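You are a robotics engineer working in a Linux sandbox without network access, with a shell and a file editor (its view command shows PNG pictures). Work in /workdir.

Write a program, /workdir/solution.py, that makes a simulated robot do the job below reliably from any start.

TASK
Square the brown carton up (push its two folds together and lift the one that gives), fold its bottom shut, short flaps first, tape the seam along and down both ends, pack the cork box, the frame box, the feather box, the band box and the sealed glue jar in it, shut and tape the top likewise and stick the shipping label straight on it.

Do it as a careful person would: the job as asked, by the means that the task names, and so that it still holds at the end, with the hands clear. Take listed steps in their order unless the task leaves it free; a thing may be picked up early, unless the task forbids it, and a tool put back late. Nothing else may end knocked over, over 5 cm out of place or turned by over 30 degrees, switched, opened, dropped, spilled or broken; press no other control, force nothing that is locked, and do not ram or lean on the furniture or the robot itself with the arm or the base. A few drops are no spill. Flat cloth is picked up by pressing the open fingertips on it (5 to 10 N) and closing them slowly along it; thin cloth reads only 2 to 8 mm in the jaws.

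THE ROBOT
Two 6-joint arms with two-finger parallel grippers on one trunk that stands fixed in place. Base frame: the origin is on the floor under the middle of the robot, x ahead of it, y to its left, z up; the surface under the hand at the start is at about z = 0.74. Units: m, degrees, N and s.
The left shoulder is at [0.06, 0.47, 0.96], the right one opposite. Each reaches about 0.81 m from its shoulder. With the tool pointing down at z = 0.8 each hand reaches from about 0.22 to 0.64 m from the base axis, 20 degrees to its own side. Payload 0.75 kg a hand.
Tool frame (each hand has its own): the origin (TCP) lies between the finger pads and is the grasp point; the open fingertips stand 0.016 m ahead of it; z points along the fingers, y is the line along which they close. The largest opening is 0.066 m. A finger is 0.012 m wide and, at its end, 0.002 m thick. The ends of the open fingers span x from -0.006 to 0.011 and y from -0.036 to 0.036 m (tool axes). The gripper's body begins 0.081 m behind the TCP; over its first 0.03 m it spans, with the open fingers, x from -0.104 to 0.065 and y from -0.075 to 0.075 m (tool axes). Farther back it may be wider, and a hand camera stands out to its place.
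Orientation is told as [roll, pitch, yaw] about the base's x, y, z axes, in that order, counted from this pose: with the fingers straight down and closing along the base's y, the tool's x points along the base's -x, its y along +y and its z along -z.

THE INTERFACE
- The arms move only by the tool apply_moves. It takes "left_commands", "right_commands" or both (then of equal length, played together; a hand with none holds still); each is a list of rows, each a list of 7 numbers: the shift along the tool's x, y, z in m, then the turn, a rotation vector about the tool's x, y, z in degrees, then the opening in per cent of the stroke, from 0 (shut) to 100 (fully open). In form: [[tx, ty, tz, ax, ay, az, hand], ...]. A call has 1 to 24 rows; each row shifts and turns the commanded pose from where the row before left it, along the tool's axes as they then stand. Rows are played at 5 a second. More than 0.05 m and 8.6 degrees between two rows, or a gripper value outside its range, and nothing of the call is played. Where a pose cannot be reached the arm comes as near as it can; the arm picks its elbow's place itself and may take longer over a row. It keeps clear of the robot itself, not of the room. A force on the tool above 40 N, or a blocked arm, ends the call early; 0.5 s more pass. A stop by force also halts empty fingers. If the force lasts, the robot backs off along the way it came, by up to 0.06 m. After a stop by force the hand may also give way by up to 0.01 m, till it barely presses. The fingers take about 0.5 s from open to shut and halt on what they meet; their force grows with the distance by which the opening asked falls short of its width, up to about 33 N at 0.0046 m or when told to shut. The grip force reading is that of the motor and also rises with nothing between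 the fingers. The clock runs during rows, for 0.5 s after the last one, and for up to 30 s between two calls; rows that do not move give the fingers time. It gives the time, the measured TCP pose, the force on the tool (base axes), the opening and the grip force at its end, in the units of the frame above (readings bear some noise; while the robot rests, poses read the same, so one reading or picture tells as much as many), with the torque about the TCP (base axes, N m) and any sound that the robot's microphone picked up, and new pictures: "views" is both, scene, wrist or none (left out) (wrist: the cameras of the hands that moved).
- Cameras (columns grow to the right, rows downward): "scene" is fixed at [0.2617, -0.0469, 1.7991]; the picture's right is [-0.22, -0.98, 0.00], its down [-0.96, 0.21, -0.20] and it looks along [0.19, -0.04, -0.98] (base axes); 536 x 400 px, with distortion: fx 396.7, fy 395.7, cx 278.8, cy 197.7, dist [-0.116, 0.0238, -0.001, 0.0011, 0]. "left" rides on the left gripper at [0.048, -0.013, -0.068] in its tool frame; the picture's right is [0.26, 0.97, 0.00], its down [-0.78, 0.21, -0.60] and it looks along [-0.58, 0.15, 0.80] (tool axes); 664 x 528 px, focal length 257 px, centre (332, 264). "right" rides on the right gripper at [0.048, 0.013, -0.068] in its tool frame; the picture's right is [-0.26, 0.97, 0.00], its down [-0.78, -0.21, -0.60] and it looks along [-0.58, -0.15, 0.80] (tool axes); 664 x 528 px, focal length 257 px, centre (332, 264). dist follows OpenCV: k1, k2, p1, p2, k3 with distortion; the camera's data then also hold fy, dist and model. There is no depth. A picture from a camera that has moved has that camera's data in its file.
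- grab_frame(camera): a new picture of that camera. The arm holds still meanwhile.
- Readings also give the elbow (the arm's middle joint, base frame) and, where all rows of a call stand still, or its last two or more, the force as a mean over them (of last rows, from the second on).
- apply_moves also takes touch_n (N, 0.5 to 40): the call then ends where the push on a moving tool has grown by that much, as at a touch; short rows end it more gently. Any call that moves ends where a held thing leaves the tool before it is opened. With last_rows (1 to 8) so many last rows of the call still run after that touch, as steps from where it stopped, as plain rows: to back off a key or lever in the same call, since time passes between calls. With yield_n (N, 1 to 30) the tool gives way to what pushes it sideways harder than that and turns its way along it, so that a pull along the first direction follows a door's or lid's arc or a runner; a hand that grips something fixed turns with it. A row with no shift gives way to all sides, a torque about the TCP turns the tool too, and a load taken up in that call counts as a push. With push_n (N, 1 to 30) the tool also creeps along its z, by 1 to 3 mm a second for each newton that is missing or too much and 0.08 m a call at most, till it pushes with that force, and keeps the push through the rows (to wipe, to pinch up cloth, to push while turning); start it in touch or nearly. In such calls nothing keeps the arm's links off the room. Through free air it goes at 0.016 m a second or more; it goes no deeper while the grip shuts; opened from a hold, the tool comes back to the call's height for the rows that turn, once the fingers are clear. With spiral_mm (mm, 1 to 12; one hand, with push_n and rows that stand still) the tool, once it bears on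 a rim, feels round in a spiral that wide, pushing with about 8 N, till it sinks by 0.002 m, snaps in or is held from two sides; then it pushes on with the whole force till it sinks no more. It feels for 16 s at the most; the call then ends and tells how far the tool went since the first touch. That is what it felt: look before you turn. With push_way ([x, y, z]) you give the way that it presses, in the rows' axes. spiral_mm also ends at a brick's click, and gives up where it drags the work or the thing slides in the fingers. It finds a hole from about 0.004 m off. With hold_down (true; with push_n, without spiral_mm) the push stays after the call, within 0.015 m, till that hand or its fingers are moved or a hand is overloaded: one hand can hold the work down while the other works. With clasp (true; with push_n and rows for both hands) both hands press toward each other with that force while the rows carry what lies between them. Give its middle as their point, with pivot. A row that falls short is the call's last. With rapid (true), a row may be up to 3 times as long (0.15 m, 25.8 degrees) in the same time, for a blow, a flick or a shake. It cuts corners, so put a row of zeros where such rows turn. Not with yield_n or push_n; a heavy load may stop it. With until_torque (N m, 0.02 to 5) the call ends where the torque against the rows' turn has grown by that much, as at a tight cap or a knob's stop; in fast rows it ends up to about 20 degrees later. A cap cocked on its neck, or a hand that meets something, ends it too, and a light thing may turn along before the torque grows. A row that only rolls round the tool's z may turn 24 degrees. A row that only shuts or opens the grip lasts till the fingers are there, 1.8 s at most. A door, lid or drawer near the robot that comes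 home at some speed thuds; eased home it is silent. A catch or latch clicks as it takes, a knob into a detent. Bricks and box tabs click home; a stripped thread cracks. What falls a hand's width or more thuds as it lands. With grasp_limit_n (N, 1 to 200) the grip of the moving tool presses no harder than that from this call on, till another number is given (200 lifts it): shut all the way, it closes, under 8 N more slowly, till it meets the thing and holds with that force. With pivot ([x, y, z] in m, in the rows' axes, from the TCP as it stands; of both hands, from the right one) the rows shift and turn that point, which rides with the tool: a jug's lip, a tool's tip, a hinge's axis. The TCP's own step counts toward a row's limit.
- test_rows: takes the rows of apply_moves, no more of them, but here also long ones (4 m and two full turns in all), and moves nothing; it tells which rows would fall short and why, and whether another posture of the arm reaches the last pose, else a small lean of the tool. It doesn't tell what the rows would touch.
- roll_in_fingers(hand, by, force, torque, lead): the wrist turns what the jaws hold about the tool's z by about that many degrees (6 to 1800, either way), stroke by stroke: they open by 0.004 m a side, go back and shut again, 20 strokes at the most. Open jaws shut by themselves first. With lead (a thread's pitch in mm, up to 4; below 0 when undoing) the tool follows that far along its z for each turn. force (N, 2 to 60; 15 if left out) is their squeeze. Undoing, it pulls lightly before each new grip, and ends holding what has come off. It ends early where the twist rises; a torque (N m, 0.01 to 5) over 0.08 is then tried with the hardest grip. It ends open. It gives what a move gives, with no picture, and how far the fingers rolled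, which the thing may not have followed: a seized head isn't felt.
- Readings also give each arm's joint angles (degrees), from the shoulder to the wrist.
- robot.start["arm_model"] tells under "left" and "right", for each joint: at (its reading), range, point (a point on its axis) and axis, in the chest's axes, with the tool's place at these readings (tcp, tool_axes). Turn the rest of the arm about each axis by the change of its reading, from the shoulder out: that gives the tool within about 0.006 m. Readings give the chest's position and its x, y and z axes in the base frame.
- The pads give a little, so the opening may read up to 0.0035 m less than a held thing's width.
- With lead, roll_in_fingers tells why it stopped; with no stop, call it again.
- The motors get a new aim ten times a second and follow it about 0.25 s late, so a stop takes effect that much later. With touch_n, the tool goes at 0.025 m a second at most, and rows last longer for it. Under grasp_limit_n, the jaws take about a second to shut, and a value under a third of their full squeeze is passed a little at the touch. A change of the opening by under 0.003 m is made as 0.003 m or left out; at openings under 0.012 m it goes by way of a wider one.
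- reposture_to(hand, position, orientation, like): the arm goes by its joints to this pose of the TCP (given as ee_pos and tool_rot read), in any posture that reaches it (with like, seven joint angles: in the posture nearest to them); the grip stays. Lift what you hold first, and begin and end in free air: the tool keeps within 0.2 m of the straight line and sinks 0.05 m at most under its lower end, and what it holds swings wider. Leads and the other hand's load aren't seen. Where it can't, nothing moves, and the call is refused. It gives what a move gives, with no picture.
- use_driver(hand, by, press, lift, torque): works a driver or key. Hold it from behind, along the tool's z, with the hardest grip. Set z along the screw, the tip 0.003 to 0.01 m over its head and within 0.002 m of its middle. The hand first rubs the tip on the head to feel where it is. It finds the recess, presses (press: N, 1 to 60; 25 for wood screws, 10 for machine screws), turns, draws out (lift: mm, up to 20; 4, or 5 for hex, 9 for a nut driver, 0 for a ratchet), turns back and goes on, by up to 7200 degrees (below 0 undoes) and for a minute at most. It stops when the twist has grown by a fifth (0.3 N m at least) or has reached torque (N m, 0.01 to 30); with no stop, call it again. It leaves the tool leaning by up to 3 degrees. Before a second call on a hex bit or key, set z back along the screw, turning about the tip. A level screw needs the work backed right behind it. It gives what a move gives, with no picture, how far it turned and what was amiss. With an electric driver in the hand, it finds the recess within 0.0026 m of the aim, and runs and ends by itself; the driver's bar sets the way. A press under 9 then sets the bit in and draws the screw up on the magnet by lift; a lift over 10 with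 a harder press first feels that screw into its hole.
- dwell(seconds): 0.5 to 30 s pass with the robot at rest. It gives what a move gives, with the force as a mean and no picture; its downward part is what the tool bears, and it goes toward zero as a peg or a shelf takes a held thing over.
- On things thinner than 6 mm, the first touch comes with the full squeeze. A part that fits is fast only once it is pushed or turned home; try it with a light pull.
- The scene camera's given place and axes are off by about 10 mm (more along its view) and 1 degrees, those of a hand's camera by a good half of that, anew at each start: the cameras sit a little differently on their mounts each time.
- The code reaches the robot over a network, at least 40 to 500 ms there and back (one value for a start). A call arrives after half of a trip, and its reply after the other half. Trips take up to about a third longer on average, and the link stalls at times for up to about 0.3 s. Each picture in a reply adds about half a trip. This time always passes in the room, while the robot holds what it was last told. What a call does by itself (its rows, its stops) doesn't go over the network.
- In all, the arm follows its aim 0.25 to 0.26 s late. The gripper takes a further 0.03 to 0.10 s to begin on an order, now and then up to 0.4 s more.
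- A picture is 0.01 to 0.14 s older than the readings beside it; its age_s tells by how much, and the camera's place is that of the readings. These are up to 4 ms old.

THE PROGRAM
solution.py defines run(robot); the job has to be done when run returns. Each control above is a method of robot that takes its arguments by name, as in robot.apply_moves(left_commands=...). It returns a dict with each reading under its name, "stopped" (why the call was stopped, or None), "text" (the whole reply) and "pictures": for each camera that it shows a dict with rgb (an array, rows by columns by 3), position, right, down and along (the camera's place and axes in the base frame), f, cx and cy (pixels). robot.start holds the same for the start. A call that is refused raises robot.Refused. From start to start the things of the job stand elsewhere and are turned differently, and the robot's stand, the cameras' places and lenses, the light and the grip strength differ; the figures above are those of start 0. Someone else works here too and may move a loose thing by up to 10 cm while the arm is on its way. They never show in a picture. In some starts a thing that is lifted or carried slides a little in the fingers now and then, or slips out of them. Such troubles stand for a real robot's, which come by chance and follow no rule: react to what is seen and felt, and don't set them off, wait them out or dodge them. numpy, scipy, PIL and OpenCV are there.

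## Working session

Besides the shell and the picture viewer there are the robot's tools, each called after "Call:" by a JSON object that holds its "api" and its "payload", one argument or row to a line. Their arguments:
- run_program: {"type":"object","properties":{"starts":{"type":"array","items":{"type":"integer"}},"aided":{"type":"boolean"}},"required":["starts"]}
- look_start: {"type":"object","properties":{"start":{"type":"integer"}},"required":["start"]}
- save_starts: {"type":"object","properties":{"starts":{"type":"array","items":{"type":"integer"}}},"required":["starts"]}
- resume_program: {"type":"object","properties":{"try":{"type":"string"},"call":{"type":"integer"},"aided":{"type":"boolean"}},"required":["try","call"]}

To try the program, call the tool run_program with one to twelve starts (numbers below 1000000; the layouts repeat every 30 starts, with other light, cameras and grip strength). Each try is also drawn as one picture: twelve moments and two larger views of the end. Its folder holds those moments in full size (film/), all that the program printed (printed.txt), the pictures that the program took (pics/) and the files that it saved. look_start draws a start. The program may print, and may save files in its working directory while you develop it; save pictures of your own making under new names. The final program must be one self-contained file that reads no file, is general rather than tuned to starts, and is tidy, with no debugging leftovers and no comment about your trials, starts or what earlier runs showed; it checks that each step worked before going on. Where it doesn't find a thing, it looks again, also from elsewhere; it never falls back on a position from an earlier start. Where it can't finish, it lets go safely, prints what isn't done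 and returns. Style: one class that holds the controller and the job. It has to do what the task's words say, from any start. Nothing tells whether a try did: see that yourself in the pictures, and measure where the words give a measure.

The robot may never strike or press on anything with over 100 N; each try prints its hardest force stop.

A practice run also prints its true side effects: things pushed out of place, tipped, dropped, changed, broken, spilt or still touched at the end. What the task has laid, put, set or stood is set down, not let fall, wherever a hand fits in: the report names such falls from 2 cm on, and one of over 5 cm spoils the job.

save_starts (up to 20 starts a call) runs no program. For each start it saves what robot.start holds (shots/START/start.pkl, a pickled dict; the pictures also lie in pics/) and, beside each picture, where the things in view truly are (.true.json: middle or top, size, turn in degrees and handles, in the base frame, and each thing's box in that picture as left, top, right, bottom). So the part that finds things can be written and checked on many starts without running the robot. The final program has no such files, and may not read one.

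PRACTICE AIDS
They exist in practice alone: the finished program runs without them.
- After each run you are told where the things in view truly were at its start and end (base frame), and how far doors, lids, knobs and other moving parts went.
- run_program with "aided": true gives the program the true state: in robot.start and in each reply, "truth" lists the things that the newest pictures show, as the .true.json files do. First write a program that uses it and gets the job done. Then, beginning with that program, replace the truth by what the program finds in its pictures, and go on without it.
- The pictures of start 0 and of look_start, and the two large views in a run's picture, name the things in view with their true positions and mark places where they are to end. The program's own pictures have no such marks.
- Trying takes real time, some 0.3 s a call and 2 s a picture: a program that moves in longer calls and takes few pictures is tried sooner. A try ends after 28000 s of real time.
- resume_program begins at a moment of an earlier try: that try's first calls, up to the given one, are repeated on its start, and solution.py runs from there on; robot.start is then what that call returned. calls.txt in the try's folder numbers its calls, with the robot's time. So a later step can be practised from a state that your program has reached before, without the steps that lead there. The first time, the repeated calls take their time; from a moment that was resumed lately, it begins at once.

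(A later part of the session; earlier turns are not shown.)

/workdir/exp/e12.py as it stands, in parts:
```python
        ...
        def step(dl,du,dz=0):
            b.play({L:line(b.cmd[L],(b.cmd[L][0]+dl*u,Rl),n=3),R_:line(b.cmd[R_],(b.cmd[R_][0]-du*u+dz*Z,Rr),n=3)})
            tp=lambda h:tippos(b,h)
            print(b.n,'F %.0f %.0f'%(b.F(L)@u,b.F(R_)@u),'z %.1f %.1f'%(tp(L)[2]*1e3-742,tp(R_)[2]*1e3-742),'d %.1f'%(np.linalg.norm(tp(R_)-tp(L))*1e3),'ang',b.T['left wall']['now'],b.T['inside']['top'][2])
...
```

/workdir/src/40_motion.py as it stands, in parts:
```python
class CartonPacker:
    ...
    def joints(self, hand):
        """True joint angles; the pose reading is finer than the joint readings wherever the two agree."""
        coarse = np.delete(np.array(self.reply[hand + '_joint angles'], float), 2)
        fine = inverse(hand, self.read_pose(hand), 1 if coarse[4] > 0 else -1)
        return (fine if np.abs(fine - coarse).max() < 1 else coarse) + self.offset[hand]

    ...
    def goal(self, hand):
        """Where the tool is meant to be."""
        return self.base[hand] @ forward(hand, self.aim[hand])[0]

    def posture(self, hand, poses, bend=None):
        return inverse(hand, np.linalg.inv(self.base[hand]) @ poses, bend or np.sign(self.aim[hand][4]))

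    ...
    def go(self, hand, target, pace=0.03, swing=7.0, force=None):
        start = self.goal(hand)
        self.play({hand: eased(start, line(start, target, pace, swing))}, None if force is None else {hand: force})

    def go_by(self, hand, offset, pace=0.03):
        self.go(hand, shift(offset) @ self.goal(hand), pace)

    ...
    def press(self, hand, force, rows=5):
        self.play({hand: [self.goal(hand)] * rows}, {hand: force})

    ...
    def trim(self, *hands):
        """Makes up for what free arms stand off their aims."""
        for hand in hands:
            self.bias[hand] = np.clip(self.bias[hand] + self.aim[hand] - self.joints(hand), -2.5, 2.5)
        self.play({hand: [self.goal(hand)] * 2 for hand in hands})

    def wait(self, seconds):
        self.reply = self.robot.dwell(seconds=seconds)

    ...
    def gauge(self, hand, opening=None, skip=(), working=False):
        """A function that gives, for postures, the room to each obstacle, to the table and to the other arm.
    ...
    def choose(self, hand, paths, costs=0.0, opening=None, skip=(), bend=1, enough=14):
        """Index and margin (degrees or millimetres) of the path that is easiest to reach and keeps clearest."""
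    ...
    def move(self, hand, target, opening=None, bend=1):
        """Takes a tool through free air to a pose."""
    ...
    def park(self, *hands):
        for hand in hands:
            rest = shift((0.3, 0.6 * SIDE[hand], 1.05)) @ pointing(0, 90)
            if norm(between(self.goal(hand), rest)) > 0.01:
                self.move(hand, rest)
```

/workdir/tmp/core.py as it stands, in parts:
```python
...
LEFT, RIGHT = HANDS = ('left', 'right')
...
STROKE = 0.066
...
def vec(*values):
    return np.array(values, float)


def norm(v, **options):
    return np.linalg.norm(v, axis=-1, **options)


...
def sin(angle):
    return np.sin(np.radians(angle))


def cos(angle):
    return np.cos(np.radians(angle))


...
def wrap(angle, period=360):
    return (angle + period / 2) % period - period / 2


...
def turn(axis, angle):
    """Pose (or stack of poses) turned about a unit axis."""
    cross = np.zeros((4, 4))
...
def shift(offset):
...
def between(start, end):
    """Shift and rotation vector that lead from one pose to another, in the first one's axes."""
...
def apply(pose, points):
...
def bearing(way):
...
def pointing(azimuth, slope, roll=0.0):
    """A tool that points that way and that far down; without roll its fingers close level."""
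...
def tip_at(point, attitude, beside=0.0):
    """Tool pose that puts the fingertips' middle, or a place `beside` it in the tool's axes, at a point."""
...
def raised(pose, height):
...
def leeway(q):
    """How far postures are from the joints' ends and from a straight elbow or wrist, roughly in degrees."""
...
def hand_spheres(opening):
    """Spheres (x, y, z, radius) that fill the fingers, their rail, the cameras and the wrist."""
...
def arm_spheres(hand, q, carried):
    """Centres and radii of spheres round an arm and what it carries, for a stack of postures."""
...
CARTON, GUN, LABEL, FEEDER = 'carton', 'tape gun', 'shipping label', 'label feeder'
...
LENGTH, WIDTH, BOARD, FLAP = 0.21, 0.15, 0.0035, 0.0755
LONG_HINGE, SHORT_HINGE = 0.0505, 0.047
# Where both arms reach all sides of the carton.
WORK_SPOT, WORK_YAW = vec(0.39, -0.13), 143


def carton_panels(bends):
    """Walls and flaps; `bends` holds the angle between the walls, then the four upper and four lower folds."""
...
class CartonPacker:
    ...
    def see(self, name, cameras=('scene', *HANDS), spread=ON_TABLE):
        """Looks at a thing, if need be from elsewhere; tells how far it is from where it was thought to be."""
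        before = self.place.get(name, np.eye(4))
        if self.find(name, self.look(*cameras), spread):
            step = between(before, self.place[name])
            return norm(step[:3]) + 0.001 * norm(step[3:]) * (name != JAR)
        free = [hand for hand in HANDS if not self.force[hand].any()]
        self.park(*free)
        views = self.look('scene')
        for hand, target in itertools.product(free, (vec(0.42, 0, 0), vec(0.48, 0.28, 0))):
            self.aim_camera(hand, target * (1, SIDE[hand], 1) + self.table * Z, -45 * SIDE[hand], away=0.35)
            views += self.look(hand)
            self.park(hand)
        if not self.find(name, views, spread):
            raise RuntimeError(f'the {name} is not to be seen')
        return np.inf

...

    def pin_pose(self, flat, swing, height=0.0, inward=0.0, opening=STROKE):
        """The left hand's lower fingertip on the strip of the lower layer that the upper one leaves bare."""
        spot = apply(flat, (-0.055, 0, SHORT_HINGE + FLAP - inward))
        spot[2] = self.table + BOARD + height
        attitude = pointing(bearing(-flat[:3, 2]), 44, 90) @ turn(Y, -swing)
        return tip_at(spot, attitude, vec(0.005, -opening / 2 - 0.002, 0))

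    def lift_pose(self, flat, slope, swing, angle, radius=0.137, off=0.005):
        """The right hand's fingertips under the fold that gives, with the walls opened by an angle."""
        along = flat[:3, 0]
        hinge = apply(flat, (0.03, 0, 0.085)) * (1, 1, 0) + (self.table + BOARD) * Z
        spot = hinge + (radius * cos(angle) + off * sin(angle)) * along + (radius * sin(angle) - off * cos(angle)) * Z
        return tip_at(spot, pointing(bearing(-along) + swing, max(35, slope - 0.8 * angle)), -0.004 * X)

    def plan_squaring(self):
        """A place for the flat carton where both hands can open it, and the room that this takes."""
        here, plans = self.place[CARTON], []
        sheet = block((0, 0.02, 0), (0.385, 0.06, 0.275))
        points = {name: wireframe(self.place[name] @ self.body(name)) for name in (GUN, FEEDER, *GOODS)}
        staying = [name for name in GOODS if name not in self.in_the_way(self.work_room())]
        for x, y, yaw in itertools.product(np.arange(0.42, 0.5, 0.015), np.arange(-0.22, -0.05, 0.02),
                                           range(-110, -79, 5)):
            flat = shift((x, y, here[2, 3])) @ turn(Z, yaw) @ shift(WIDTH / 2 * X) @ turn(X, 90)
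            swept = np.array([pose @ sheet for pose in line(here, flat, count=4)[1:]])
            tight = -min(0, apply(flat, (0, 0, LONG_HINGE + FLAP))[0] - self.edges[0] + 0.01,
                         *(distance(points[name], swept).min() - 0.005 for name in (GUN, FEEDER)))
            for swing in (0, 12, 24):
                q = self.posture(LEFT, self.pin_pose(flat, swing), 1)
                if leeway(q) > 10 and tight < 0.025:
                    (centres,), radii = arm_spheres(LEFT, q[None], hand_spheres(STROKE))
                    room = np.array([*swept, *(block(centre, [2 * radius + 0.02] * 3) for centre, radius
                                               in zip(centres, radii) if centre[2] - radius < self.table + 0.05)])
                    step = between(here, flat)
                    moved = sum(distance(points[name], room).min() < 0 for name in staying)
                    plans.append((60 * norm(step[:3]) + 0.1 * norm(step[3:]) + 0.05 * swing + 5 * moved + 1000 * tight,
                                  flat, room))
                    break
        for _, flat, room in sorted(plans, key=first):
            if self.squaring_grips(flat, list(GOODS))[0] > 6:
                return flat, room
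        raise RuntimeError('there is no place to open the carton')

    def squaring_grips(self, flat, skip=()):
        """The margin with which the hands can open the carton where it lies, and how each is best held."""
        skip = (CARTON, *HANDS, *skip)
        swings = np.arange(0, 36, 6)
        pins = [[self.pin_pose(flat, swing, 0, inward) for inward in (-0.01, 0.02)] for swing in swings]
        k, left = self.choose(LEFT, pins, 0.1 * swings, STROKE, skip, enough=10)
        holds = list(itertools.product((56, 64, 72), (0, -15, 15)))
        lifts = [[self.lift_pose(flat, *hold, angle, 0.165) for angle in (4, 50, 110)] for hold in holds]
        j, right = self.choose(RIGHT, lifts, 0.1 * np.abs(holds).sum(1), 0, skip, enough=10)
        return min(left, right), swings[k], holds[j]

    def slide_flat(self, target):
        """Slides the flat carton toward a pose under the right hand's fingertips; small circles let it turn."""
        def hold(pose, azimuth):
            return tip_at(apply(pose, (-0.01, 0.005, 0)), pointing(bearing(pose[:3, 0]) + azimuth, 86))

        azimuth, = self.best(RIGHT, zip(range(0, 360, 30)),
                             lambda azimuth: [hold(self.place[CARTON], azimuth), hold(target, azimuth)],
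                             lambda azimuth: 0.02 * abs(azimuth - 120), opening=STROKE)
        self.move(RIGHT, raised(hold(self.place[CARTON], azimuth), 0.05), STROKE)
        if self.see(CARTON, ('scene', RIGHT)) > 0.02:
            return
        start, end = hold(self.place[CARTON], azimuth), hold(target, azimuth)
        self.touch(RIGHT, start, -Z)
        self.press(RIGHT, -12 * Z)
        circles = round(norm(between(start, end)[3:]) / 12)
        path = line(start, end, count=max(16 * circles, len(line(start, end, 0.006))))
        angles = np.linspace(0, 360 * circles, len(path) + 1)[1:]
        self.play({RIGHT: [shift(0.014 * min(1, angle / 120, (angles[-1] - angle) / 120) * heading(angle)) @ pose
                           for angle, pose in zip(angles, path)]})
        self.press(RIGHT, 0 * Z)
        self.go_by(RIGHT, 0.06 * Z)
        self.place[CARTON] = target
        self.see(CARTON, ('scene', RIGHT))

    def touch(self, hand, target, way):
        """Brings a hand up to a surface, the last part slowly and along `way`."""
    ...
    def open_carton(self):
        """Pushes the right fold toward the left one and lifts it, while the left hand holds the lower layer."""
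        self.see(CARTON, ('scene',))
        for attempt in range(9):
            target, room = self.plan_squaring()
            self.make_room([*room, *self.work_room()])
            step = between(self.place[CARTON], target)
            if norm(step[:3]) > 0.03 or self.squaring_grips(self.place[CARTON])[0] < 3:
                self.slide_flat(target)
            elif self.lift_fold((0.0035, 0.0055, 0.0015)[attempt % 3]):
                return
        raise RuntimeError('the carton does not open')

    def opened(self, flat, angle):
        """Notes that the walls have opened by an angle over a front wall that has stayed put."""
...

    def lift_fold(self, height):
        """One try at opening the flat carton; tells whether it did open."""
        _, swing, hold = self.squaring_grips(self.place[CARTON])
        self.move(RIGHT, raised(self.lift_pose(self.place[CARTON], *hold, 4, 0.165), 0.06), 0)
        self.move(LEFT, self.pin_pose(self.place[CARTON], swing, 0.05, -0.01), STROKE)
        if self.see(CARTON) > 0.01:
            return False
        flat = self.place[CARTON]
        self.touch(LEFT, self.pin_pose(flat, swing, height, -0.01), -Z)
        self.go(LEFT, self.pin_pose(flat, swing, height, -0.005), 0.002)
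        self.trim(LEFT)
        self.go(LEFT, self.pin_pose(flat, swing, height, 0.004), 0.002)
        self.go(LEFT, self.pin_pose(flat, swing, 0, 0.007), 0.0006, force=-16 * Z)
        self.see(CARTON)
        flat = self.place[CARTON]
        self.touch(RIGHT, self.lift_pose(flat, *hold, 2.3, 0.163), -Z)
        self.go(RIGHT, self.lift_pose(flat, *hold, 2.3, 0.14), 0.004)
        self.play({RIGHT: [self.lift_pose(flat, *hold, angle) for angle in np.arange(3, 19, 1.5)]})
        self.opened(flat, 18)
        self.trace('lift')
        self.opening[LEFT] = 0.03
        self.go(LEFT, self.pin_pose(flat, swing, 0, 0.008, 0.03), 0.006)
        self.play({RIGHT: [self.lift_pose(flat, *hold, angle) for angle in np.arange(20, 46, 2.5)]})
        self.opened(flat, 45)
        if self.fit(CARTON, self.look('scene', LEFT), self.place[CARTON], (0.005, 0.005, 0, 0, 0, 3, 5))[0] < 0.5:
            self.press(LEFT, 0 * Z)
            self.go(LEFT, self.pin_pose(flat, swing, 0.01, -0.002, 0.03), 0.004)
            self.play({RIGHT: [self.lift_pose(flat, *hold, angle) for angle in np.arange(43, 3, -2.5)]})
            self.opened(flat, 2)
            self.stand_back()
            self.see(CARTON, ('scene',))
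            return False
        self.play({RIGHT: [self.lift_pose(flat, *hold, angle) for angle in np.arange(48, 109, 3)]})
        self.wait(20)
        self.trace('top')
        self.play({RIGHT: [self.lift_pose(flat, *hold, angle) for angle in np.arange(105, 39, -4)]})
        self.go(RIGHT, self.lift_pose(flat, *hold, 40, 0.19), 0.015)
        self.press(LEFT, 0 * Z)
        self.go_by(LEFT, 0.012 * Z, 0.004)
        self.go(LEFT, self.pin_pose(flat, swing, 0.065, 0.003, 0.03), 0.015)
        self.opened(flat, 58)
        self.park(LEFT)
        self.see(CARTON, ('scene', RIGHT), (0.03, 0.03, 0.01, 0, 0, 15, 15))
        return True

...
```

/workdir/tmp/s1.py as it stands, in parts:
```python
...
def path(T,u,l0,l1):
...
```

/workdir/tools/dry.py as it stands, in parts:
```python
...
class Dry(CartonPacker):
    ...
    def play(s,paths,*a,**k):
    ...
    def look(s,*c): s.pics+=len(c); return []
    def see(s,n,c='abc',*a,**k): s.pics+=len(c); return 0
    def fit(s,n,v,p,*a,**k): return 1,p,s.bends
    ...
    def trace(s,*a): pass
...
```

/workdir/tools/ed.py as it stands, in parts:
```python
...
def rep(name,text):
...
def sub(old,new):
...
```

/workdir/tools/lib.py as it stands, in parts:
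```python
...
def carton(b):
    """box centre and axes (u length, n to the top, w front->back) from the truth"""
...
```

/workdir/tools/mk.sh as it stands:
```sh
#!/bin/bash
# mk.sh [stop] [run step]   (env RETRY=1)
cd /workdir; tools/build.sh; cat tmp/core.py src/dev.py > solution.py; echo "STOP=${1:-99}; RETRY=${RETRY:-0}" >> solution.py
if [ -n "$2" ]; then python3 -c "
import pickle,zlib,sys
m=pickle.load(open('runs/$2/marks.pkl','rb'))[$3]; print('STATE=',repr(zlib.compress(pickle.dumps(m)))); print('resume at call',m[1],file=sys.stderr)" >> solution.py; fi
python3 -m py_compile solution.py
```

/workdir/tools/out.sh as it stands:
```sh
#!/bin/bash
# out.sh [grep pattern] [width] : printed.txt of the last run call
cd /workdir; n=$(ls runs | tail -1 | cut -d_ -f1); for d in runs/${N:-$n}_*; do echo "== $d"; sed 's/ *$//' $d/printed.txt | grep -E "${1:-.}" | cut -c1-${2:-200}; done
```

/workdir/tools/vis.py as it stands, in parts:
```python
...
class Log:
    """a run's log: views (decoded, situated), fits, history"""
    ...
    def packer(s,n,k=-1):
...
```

```bash
cd /workdir
python3 - <<'EOF'
import sys; sys.path.insert(0,'tools')
from ed import *
rep('pin_pose','''
    def pin_pose(self, flat, hold, height=0.0, inward=0.0):
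        """The left hand's shut fingertips on the strip of the lower layer that the upper one leaves bare."""
        azimuth, slope, swing = hold
        spot = apply(flat, (-0.06, 0, SHORT_HINGE + FLAP - inward))
        spot[2] = self.table + BOARD + height
        attitude = pointing(bearing(-flat[:3, 2]) + azimuth, slope, 90) @ turn(Y, -swing)
        return tip_at(spot, attitude, vec(0.005, -0.002, 0))
''')
rep('lift_pose','''
    def lift_pose(self, flat, hold, angle, radius=0.137, off=0.005):
        """The right hand's fingertips under the fold that gives, with the walls opened by an angle."""
        along, (slope, swing) = flat[:3, 0], hold
        hinge = apply(flat, (0.03, 0, 0.085)) * (1, 1, 0) + (self.table + BOARD) * Z
        spot = hinge + (radius * cos(angle) + off * sin(angle)) * along + (radius * sin(angle) - off * cos(angle)) * Z
        return tip_at(spot, pointing(bearing(-along) + swing, max(35, slope - 0.8 * angle)), -0.004 * X)
''')
sub("""            for swing in (0, 12, 24):
                q = self.posture(LEFT, self.pin_pose(flat, swing), 1)
                if leeway(q) > 10 and tight < 0.025:
                    (centres,), radii = arm_spheres(LEFT, q[None], hand_spheres(STROKE))""",
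"""            for hold in PIN_HOLDS:
                q = self.posture(LEFT, self.pin_pose(flat, hold), 1)
                if leeway(q) > 8 and tight < 0.025:
                    (centres,), radii = arm_spheres(LEFT, q[None], hand_spheres(0))""")
sub("""                    plans.append((60 * norm(step[:3]) + 0.1 * norm(step[3:]) + 0.05 * swing + 5 * moved + 1000 * tight,
                                  flat, room))""","""                    plans.append((60 * norm(step[:3]) + 0.1 * norm(step[3:]) + 5 * moved + 1000 * tight, flat, room))""")
sub("np.arange(0.42, 0.5, 0.015), np.arange(-0.22, -0.05, 0.02),\n                                           range(-110, -79, 5))","np.arange(0.435, 0.5, 0.015), np.arange(-0.22, -0.05, 0.02),\n                                           range(-115, -79, 5))")
rep('squaring_grips','''
    def squaring_grips(self, flat, skip=()):
        """The margin with which the hands can open the carton where it lies, and how each is best held."""
        skip = (CARTON, *HANDS, *skip)
        pins = [[self.pin_pose(flat, hold, 0, inward) for inward in (-0.005, 0.012)] for hold in PIN_HOLDS]
        k, left = self.choose(LEFT, pins, 0.5 * np.arange(len(pins)), 0, skip, enough=8)
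        holds = list(itertools.product((56, 64, 72), (0, -15, 15)))
        lifts = [[self.lift_pose(flat, hold, angle, 0.165) for angle in (4, 50, 110)] for hold in holds]
        j, right = self.choose(RIGHT, lifts, 0.1 * np.abs(holds).sum(1), 0, skip, enough=10)
        return min(left, right), PIN_HOLDS[k], holds[j]
''')
sub("""WORK_SPOT, WORK_YAW = vec(0.39, -0.13), 143
""","""WORK_SPOT, WORK_YAW = vec(0.39, -0.13), 143
# Azimuth, slope and swing with which the left hand fits between the robot's stand and the opening carton.
PIN_HOLDS = ((0, 42, 20), (15, 42, 20), (15, 48, 30), (15, 48, 40), (0, 47, 22), (-15, 42, 20))
""")
sub("""        start, end = hold(self.place[CARTON], azimuth), hold(target, azimuth)
        self.touch(RIGHT, start, -Z)
        self.press(RIGHT, -12 * Z)
        circles = round(norm(between(start, end)[3:]) / 12)
""","""        twist = wrap(bearing(target[:3, 0]) - bearing(self.place[CARTON][:3, 0]))
        start, end = hold(self.place[CARTON], azimuth), hold(target, azimuth + np.clip(0.6 * twist, -12, 12))
        self.touch(RIGHT, start, -Z)
        self.press(RIGHT, -12 * Z)
        circles = round(abs(twist) / 8)
""")
rep('lift_fold','''
    def lift_fold(self, height):
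        """One try at opening the flat carton, with the left fingers coming in at a height; tells whether it opened."""
        _, pin, hold = self.squaring_grips(self.place[CARTON])
        self.move(RIGHT, raised(self.lift_pose(self.place[CARTON], hold, 4, 0.165), 0.06), 0)
        self.move(LEFT, self.pin_pose(self.place[CARTON], pin, 0.065, -0.006), 0)
        if self.see(CARTON) > 0.01:
            return False
        flat = self.place[CARTON]
        self.touch(LEFT, self.pin_pose(flat, pin, height + 0.003, -0.008), -Z)
        self.go(LEFT, self.pin_pose(flat, pin, height + 0.002, -0.006), 0.001)
        self.trim(LEFT)
        self.go(LEFT, self.pin_pose(flat, pin, height, 0.002), 0.002)
        self.trace('in')
        self.go(LEFT, self.pin_pose(flat, pin, 0, 0.008), 0.0008, force=-16 * Z)
        self.see(CARTON)
        flat = self.place[CARTON]
        self.touch(RIGHT, self.lift_pose(flat, hold, 2.3, 0.163), -Z)
        self.go(RIGHT, self.lift_pose(flat, hold, 2.3, 0.14), 0.004)
        self.play({RIGHT: [self.lift_pose(flat, hold, angle) for angle in np.arange(3, 46, 2)]})
        self.opened(flat, 44)
        share = self.fit(CARTON, self.look('scene', LEFT), self.place[CARTON], (0.003, 0.003, 0, 0, 0, 2, 3))[0]
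        self.trace('lift %.2f' % share)
        if share < 0.7:
            self.press(LEFT, 0 * Z)
            self.go(LEFT, self.pin_pose(flat, pin, 0.005, -0.008), 0.004)
            self.play({RIGHT: [self.lift_pose(flat, hold, angle) for angle in np.arange(43, 3, -2.5)]})
            self.go(RIGHT, self.lift_pose(flat, hold, 4, 0.17), 0.01)
            self.opened(flat, 2)
        else:
            self.play({RIGHT: [self.lift_pose(flat, hold, angle) for angle in np.arange(48, 115, 3)]})
            self.wait(20)
            self.trace('top')
            self.play({RIGHT: [self.lift_pose(flat, hold, angle) for angle in np.arange(110, 39, -4)]})
            self.go(RIGHT, self.lift_pose(flat, hold, 40, 0.19), 0.015)
            self.press(LEFT, 0 * Z)
            self.go_by(LEFT, 0.012 * Z, 0.004)
            self.opened(flat, 60)
        self.go(LEFT, self.pin_pose(flat, pin, 0.065, -0.008), 0.015)
        self.go(LEFT, self.pin_pose(flat, pin, 0.1, -0.03), 0.015)
        self.park(LEFT)
        self.see(CARTON, ('scene', RIGHT), (0.03, 0.03, 0.01, 0, 0, 15, 15))
        return self.bends[0] > 40
''')
sub("self.lift_fold((0.0035, 0.0055, 0.0015)[attempt % 3])","self.lift_fold(next(heights))")
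sub("""        for attempt in range(9):
            target, room""","""        heights = itertools.cycle((0.003, 0.0045, 0.0015))
        for _ in range(12):
            target, room""")
rep('stand_back','''
    def stand_back(self, *hands):
        """Takes hands off the work."""
        for hand in hands:
            if self.force[hand].any():
                self.press(hand, 0 * Z)
            tool = self.goal(hand)
            if self.gauge(hand)(self.aim[hand][None]).min() < 0.02:
                ways = [shift(up * Z - back * tool[:3, 2]) @ tool for back in (0.05, 0.025, 0) for up in (0.01, 0.06)]
                self.go(hand, ways[self.choose(hand, [[way] for way in ways], bend=None)[0]], 0.012)
        self.park(*hands)
''')
sub("""        self.park(*free)
""","""        self.stand_back(*free)
""")
EOF
tools/build.sh; time python3 tools/dry.py 1 1 | awk '{printf "%s | ", $0}'; tools/mk.sh 2 074_start0 1
```

```text
0 12s c52 p24 (0.44,-0.18,-100) l:cor | 1 21s c71 p31 (0.44,-0.24,-110) l:cor l:fra | 2 19s c69 p31 (0.45,-0.19,-115) r:fra l:cor | 3 18s c68 p31 (0.49,-0.20,-100) l:cor l:glu | 4 11s c49 p24 (0.50,-0.16,-90) l:cor | 5 3s c37 p17 (0.49,-0.18,-95)  | 6 28s c84 p38 (0.44,-0.24,-110) l:cor r:fra l:glu | 7 3s c35 p17 (0.49,-0.10,-80)  | 8 11s c53 p24 (0.45,-0.24,-110) l:cor | 9 11s c50 p24 (0.50,-0.16,-90) l:cor | 10 11s c50 p24 (0.44,-0.20,-100) l:fea | 11 3s c35 p17 (0.47,-0.10,-80)  | 12 19s c66 p31 (0.47,-0.22,-105) r:fra l:cor | 13 2s c36 p17 (0.46,-0.16,-95)  | 14 3s c39 p17 (0.44,-0.10,-100)  | 15 17s c67 p31 (0.49,-0.20,-100) l:cor LEE pick:1002 r 1 [ 35.  69.  43.  54.  56. -91.] LEE pick:1003 r 1 [ 35.  69.  43.  54.  56. -91.] LEE pick:1009 r 2 [ 35.  68.  44.  53.  56. -90.] r:fra | 16 12s c51 p24 (0.44,-0.18,-100) l:cor | 17 2s c36 p17 (0.48,-0.14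,-85)  | 18 2s c35 p17 (0.44,-0.14,-100)  | 19 2s c25 p12 (0.48,-0.14,-91)  | 20 2s c34 p17 (0.44,-0.14,-100)  | 21 12s c51 p24 (0.44,-0.24,-110) l:cor | 22 11s c52 p24 (0.44,-0.24,-110) l:cor | 23 20s c67 p31 (0.45,-0.24,-110) l:cor r:fra | 24 9s c54 p24 (0.49,-0.20,-100) r:ban | 25 3s c34 p17 (0.44,-0.14,-100)  | 26 11s c52 p24 (0.49,-0.20,-100) l:cor | 27 18s c66 p31 (0.44,-0.24,-110) l:cor r:fra | 28 3s c36 p17 (0.44,-0.16,-100)  | 29 15s c64 p31 (0.44,-0.20,-100) l:glu l:fra | 
real	2m38.863s
user	4m12.534s
sys	0m52.452s
resume at call 58
```

Call:
{"api": "resume_program", "payload": {
  "try": "074_start0",
  "call": 58,
  "aided": true
}}

```text
start 0: the program ran to its end; ended at 319 s after 79 calls; force stops 0; side effects: none; picture: runs/075_start0/film.png
truly, at the start (base frame, m): brown carton middle [0.39, -0.174, 0.742], turned -68.0 degrees; cork box middle [0.325, 0.031, 0.753], turned 174.0 degrees; brown carton inside top [0.348, -0.191, 0.818], turned -68.0 degrees; frame box middle [0.448, 0.032, 0.76], turned 171.0 degrees; feather box middle [0.336, 0.216, 0.755], turned 150.0 degrees; band box middle [0.481, 0.24, 0.754], turned 179.0 degrees; sealed glue jar middle [0.467, 0.149, 0.759], turned -27.0 degrees; shipping label middle [0.568, 0.125, 0.815], turned -110.0 degrees; brown carton left bottom flap middle [0.3, -0.178, 0.748], turned to 0.0 degrees (shut 90.0, open 0.0); brown carton left wall middle [0.378, -0.146, 0.748], turned to 2.0 degrees (shut 90.0, open 0.0); brown carton front bottom flap middle [0.307, -0.208, 0.742], turned to 0.0 degrees (shut 90.0, open 0.0); brown carton left top flap middle [0.457, -0.115, 0.748], turned to 0.0 degrees (shut 90.0, open 0.0); brown carton front top flap middle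 [0.472, -0.141, 0.742], turned to 0.0 degrees (shut 90.0, open 0.0); brown carton back bottom flap middle [0.363, -0.347, 0.751], turned to 0.0 degrees (shut 90.0, open 0.0); brown carton back wall middle [0.446, -0.313, 0.751], turned to 178.0 degrees (shut 90.0, open 0.0); label feeder middle [0.593, 0.116, 0.777], turned -110.0 degrees
truly, at the end (base frame, m): brown carton middle [0.479, -0.143, 0.742], turned -96.0 degrees; cork box middle [0.327, 0.123, 0.753], turned 151.0 degrees; brown carton inside top [0.435, -0.138, 0.819], turned -96.0 degrees; frame box middle [0.448, 0.032, 0.76], turned 171.0 degrees; feather box middle [0.336, 0.216, 0.755], turned 150.0 degrees; band box middle [0.481, 0.24, 0.754], turned 179.0 degrees; sealed glue jar middle [0.467, 0.149, 0.759], turned -27.0 degrees; shipping label middle [0.568, 0.125, 0.815], turned -110.0 degrees; brown carton right bottom flap middle [0.377, -0.296, 0.791], turned to -1.4 degrees (shut 90.0, open 0.0); brown carton back bottom flap middle [0.379, -0.245, 0.844], turned to 1.5 degrees (shut 90.0, open 0.0); brown carton right wall middle [0.462, -0.304, 0.792], turned to 41.3 degrees (shut 90.0, open 0.0); brown carton back wall middle [0.467, -0.255, 0.845], turned to 138.7 degrees (shut 90.0, open 0.0); red tape gun middle [0.476, -0.519, 0.769], turned 13.0 degrees; brown carton right top flap middle [0.546, -0.313, 0.792], turned to -0.0 degrees (shut 90.0, open 0.0); brown carton back top flap middle [0.555, -0.264, 0.845], turned to 0.0 degrees (shut 90.0, open 0.0); brown carton front bottom flap middle [0.391, -0.133, 0.742], turned to -0.0 degrees (shut 90.0, open 0.0)
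truly, parts that move: brown carton left bottom flap turns from 90 (shut) to 0 (open) degrees: 0 at the start, -0.5 to 1.1 on the way, -0.5 at the end; brown carton left wall turns from 90 (shut) to 0 (open) degrees: 2 at the start, 2 to 41.3 on the way, 41.3 at the end; brown carton front bottom flap turns from 90 (shut) to 0 (open) degrees: 0 at the start, -0.1 to 5 on the way, -0 at the end; brown carton left top flap turns from 90 (shut) to 0 (open) degrees: 0 at the start, 0 to 0 on the way, 0 at the end; brown carton front top flap turns from 90 (shut) to 0 (open) degrees: 0 at the start, 0 to 0 on the way, 0 at the end; brown carton back bottom flap turns from 90 (shut) to 0 (open) degrees: 0 at the start, -2.8 to 3 on the way, 1.5 at the end; brown carton back wall turns from 90 (shut) to 0 (open) degrees: 178 at the start, 76.5 to 178 on the way, 138.7 at the end; brown carton back top flap turns from 90 (shut) to 0 (open) degrees: 0 at the start, 0 to 0 on the way, 0 at the end
```

```bash
cd /workdir; tools/out.sh
```

```text
== runs/075_start0
STEP 1 square the carton up call 58
  59 see carto sh0.93 x1 d2 at 422,-245,749/-68 nz0 err -1,-0,-1/-0.6 sq 2(2)
  65 see cork  sh0.89 x1 d1 err -1,1,0/-0
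  68 see cork  sh0.89 x1 d0 err -1,1,0/-0
  80 see cork  sh0.88 x1 d2 err 0,-0,0/-1
  84 see carto sh0.91 x1 d1 at 422,-245,749/-68 nz0 err -1,-1,-1/-0.3 sq 2(2)
  94 see carto sh0.93 x1 d11 at 451,-238,749/-94 nz-0 err -1,-0,-1/-0.2 sq 2(2)
  98 see carto sh0.92 x1 d0 at 451,-238,749/-94 nz-0 err -1,-0,-1/-0.2 sq 2(2)
  106 see carto sh0.94 x1 d6 at 452,-238,749/-99 nz0 err -0,-1,-1/-0.2 sq 2(2)
  112 see carto sh0.92 x1 d1 at 452,-238,748/-99 nz0 err -1,0,-0/-0.4 sq 2(2)
  118 in at 455,-239,748/-100 nz-0 err -4,2,-0/1.1 sq 2(2)  l e-0,-1,-1 F-4,13,3 r e-1,4,-2 F1,-1,3
  120 see carto sh0.94 x1 d7 at 456,-240,748/-100 nz-0 err -1,-0,-0/-0.6 sq 2(2)
  126 lift 0.76 at 466,-213,796/-98 nz1 err -7,-6,2/-3.2 sq 41(44) bb-3 l e3,3,-2 F-3,10,19 r e1,-6,2 F1,-13,4
  128 top at 479,-126,823/-96 nz5 err -20,-93,-25/-4.8 sq 104(44) fb5 rb-2 bb3 l e10,6,-2 F-2,11,18 r e5,3,18 F-4,-0,16
  137 see carto sh0.74 x1 d25 at 477,-200,795/-96 nz0 err -1,0,-0/-0.2 sq 41(42)
ALL DONE
```

```bash
cd /workdir; python3 tools/h.py 075_start0 124 133; ls runs/075_start0/film | tr '\n' ' '; cat > tools/film.py <<'EOF'
"""film.py run [indices]: cropped film frames"""
import sys,glob,cv2,numpy as np
F=sorted(glob.glob(f'/workdir/runs/{sys.argv[1]}/film/*')); I=[int(a) for a in sys.argv[2:]] or range(len(F)); k=1.5 if len(I)<5 else 1
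ims=[cv2.resize(cv2.imread(F[i])[70:340,150:490],None,fx=k*1.1,fy=k*1.1,interpolation=cv2.INTER_CUBIC) for i in I]; c=min(4,len(ims)); ims+=[0*ims[0]]*(-len(ims)%c)
cv2.imwrite('/workdir/tmp/a.png',np.vstack([np.hstack(ims[i:i+c]) for i in range(0,len(ims),c)]))
EOF
python3 tools/film.py 075_start0 9 10 11; cp tmp/a.png tmp/b.png; python3 tools/vis.py 075_start0 126 137
```

```text
124 t262 lift_fold/go | l 336,-161,760 e -0,1,-2 F -5,11,20 g0.0 | r 338,-400,759 e 3,-8,1 F -2,-13,8 g0.0
125 t267 open_carton/lift_fold | l 336,-161,760 e 3,3,-2 F -3,10,19 g0.0 | r 345,-365,848 e 1,-7,1 F 0,-13,3 g0.0
126 t268 look/look | l 336,-161,760 e 3,3,-2 F -3,10,19 g0.0 | r 345,-365,848 e 1,-6,2 F 1,-13,4 g0.0
127 t274 open_carton/lift_fold | l 336,-161,760 e 10,6,-2 F -2,13,19 g0.0 | r 373,-216,882 e 5,3,18 F -5,-0,16 g0.0
128 t294 lift_fold/wait | l 336,-161,760 e 10,6,-2 F -2,11,18 g0.0 | r 373,-216,882 e 5,3,18 F -4,-0,16 g0.0
129 t299 open_carton/lift_fold | l 336,-161,760 e 10,6,-2 F -3,13,22 g0.0 | r 344,-370,843 e -3,2,0 F 1,1,2 g0.0
130 t300 lift_fold/go | l 336,-161,760 e 10,6,-2 F -3,12,20 g0.0 | r 336,-413,873 e -4,-0,-3 F 0,1,-5 g0.0
131 t302 lift_fold/press | l 336,-161,760 e 5,0,3 F 2,-7,-5 g0.0 | r 336,-413,873 e -4,-0,-2 F -1,2,-5 g0.0
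132 t304 go_by/go | l 336,-161,772 e 4,3,-3 F 2,-7,-5 g0.0 | r 336,-413,873 e -4,-0,-2 F 0,1,-5 g0.0
133 t306 lift_fold/go | l 327,-157,825 e 3,2,-1 F 3,-13,-5 g0.0 | r 336,-413,873 e -4,-0,-2 F 0,1,-4 g0.0
00_0s.png 01_27s.png 02_51s.png 03_73s.png 04_96s.png 05_120s.png 06_147s.png 07_172s.png 08_203s.png 09_228s.png 10_268s.png 11_319s.png 
```

View /workdir/tmp/b.png

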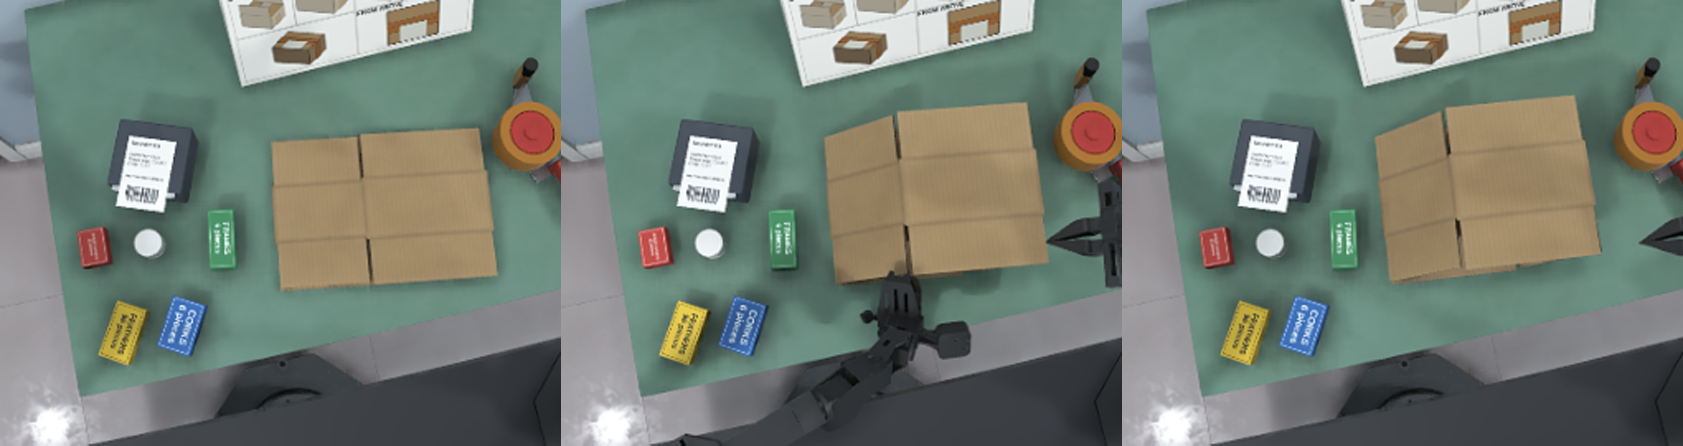

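View /workdir/tmp/a.png

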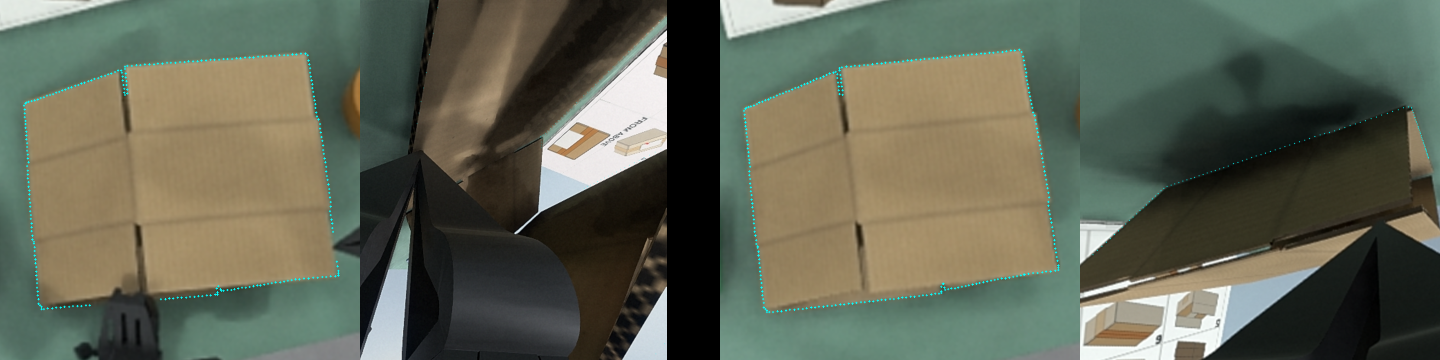

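```bash
cd /workdir; python3 - <<'EOF'
import sys; sys.path.insert(0,'tools')
from vis import *
L=Log('075_start0'); P,f=L.packer(127); n,r,aim,st=[h for h in L.H if h[0]==127][0]; P.reply=r
print(aim[RIGHT],P.joints(RIGHT),r['right_moment'])
for q in (aim,{h:P.joints(h) for h in HANDS}):
    (a,),ra=arm_spheres(LEFT,q[LEFT][None],hand_spheres(0)); (b,),rb=arm_spheres(RIGHT,q[RIGHT][None],hand_spheres(0))
    d=norm(a[:,None]-b)-ra[:,None]-rb; i,j=np.unravel_index(d.argmin(),d.shape); print(d.min(),i,j,a[i],b[j])
EOF
```

```text
[  18.418   12.08   131.961   89.14    45.536 -134.53 ] [  18.646    9.69   131.655   89.884   45.376 -133.969] [0.26, 0.04, 0.23]
0.07215427405915764 32 0 [ 0.323 -0.134  0.863] [ 0.37  -0.212  0.881]
0.07712800417542656 32 0 [ 0.333 -0.13   0.862] [ 0.375 -0.208  0.899]
```

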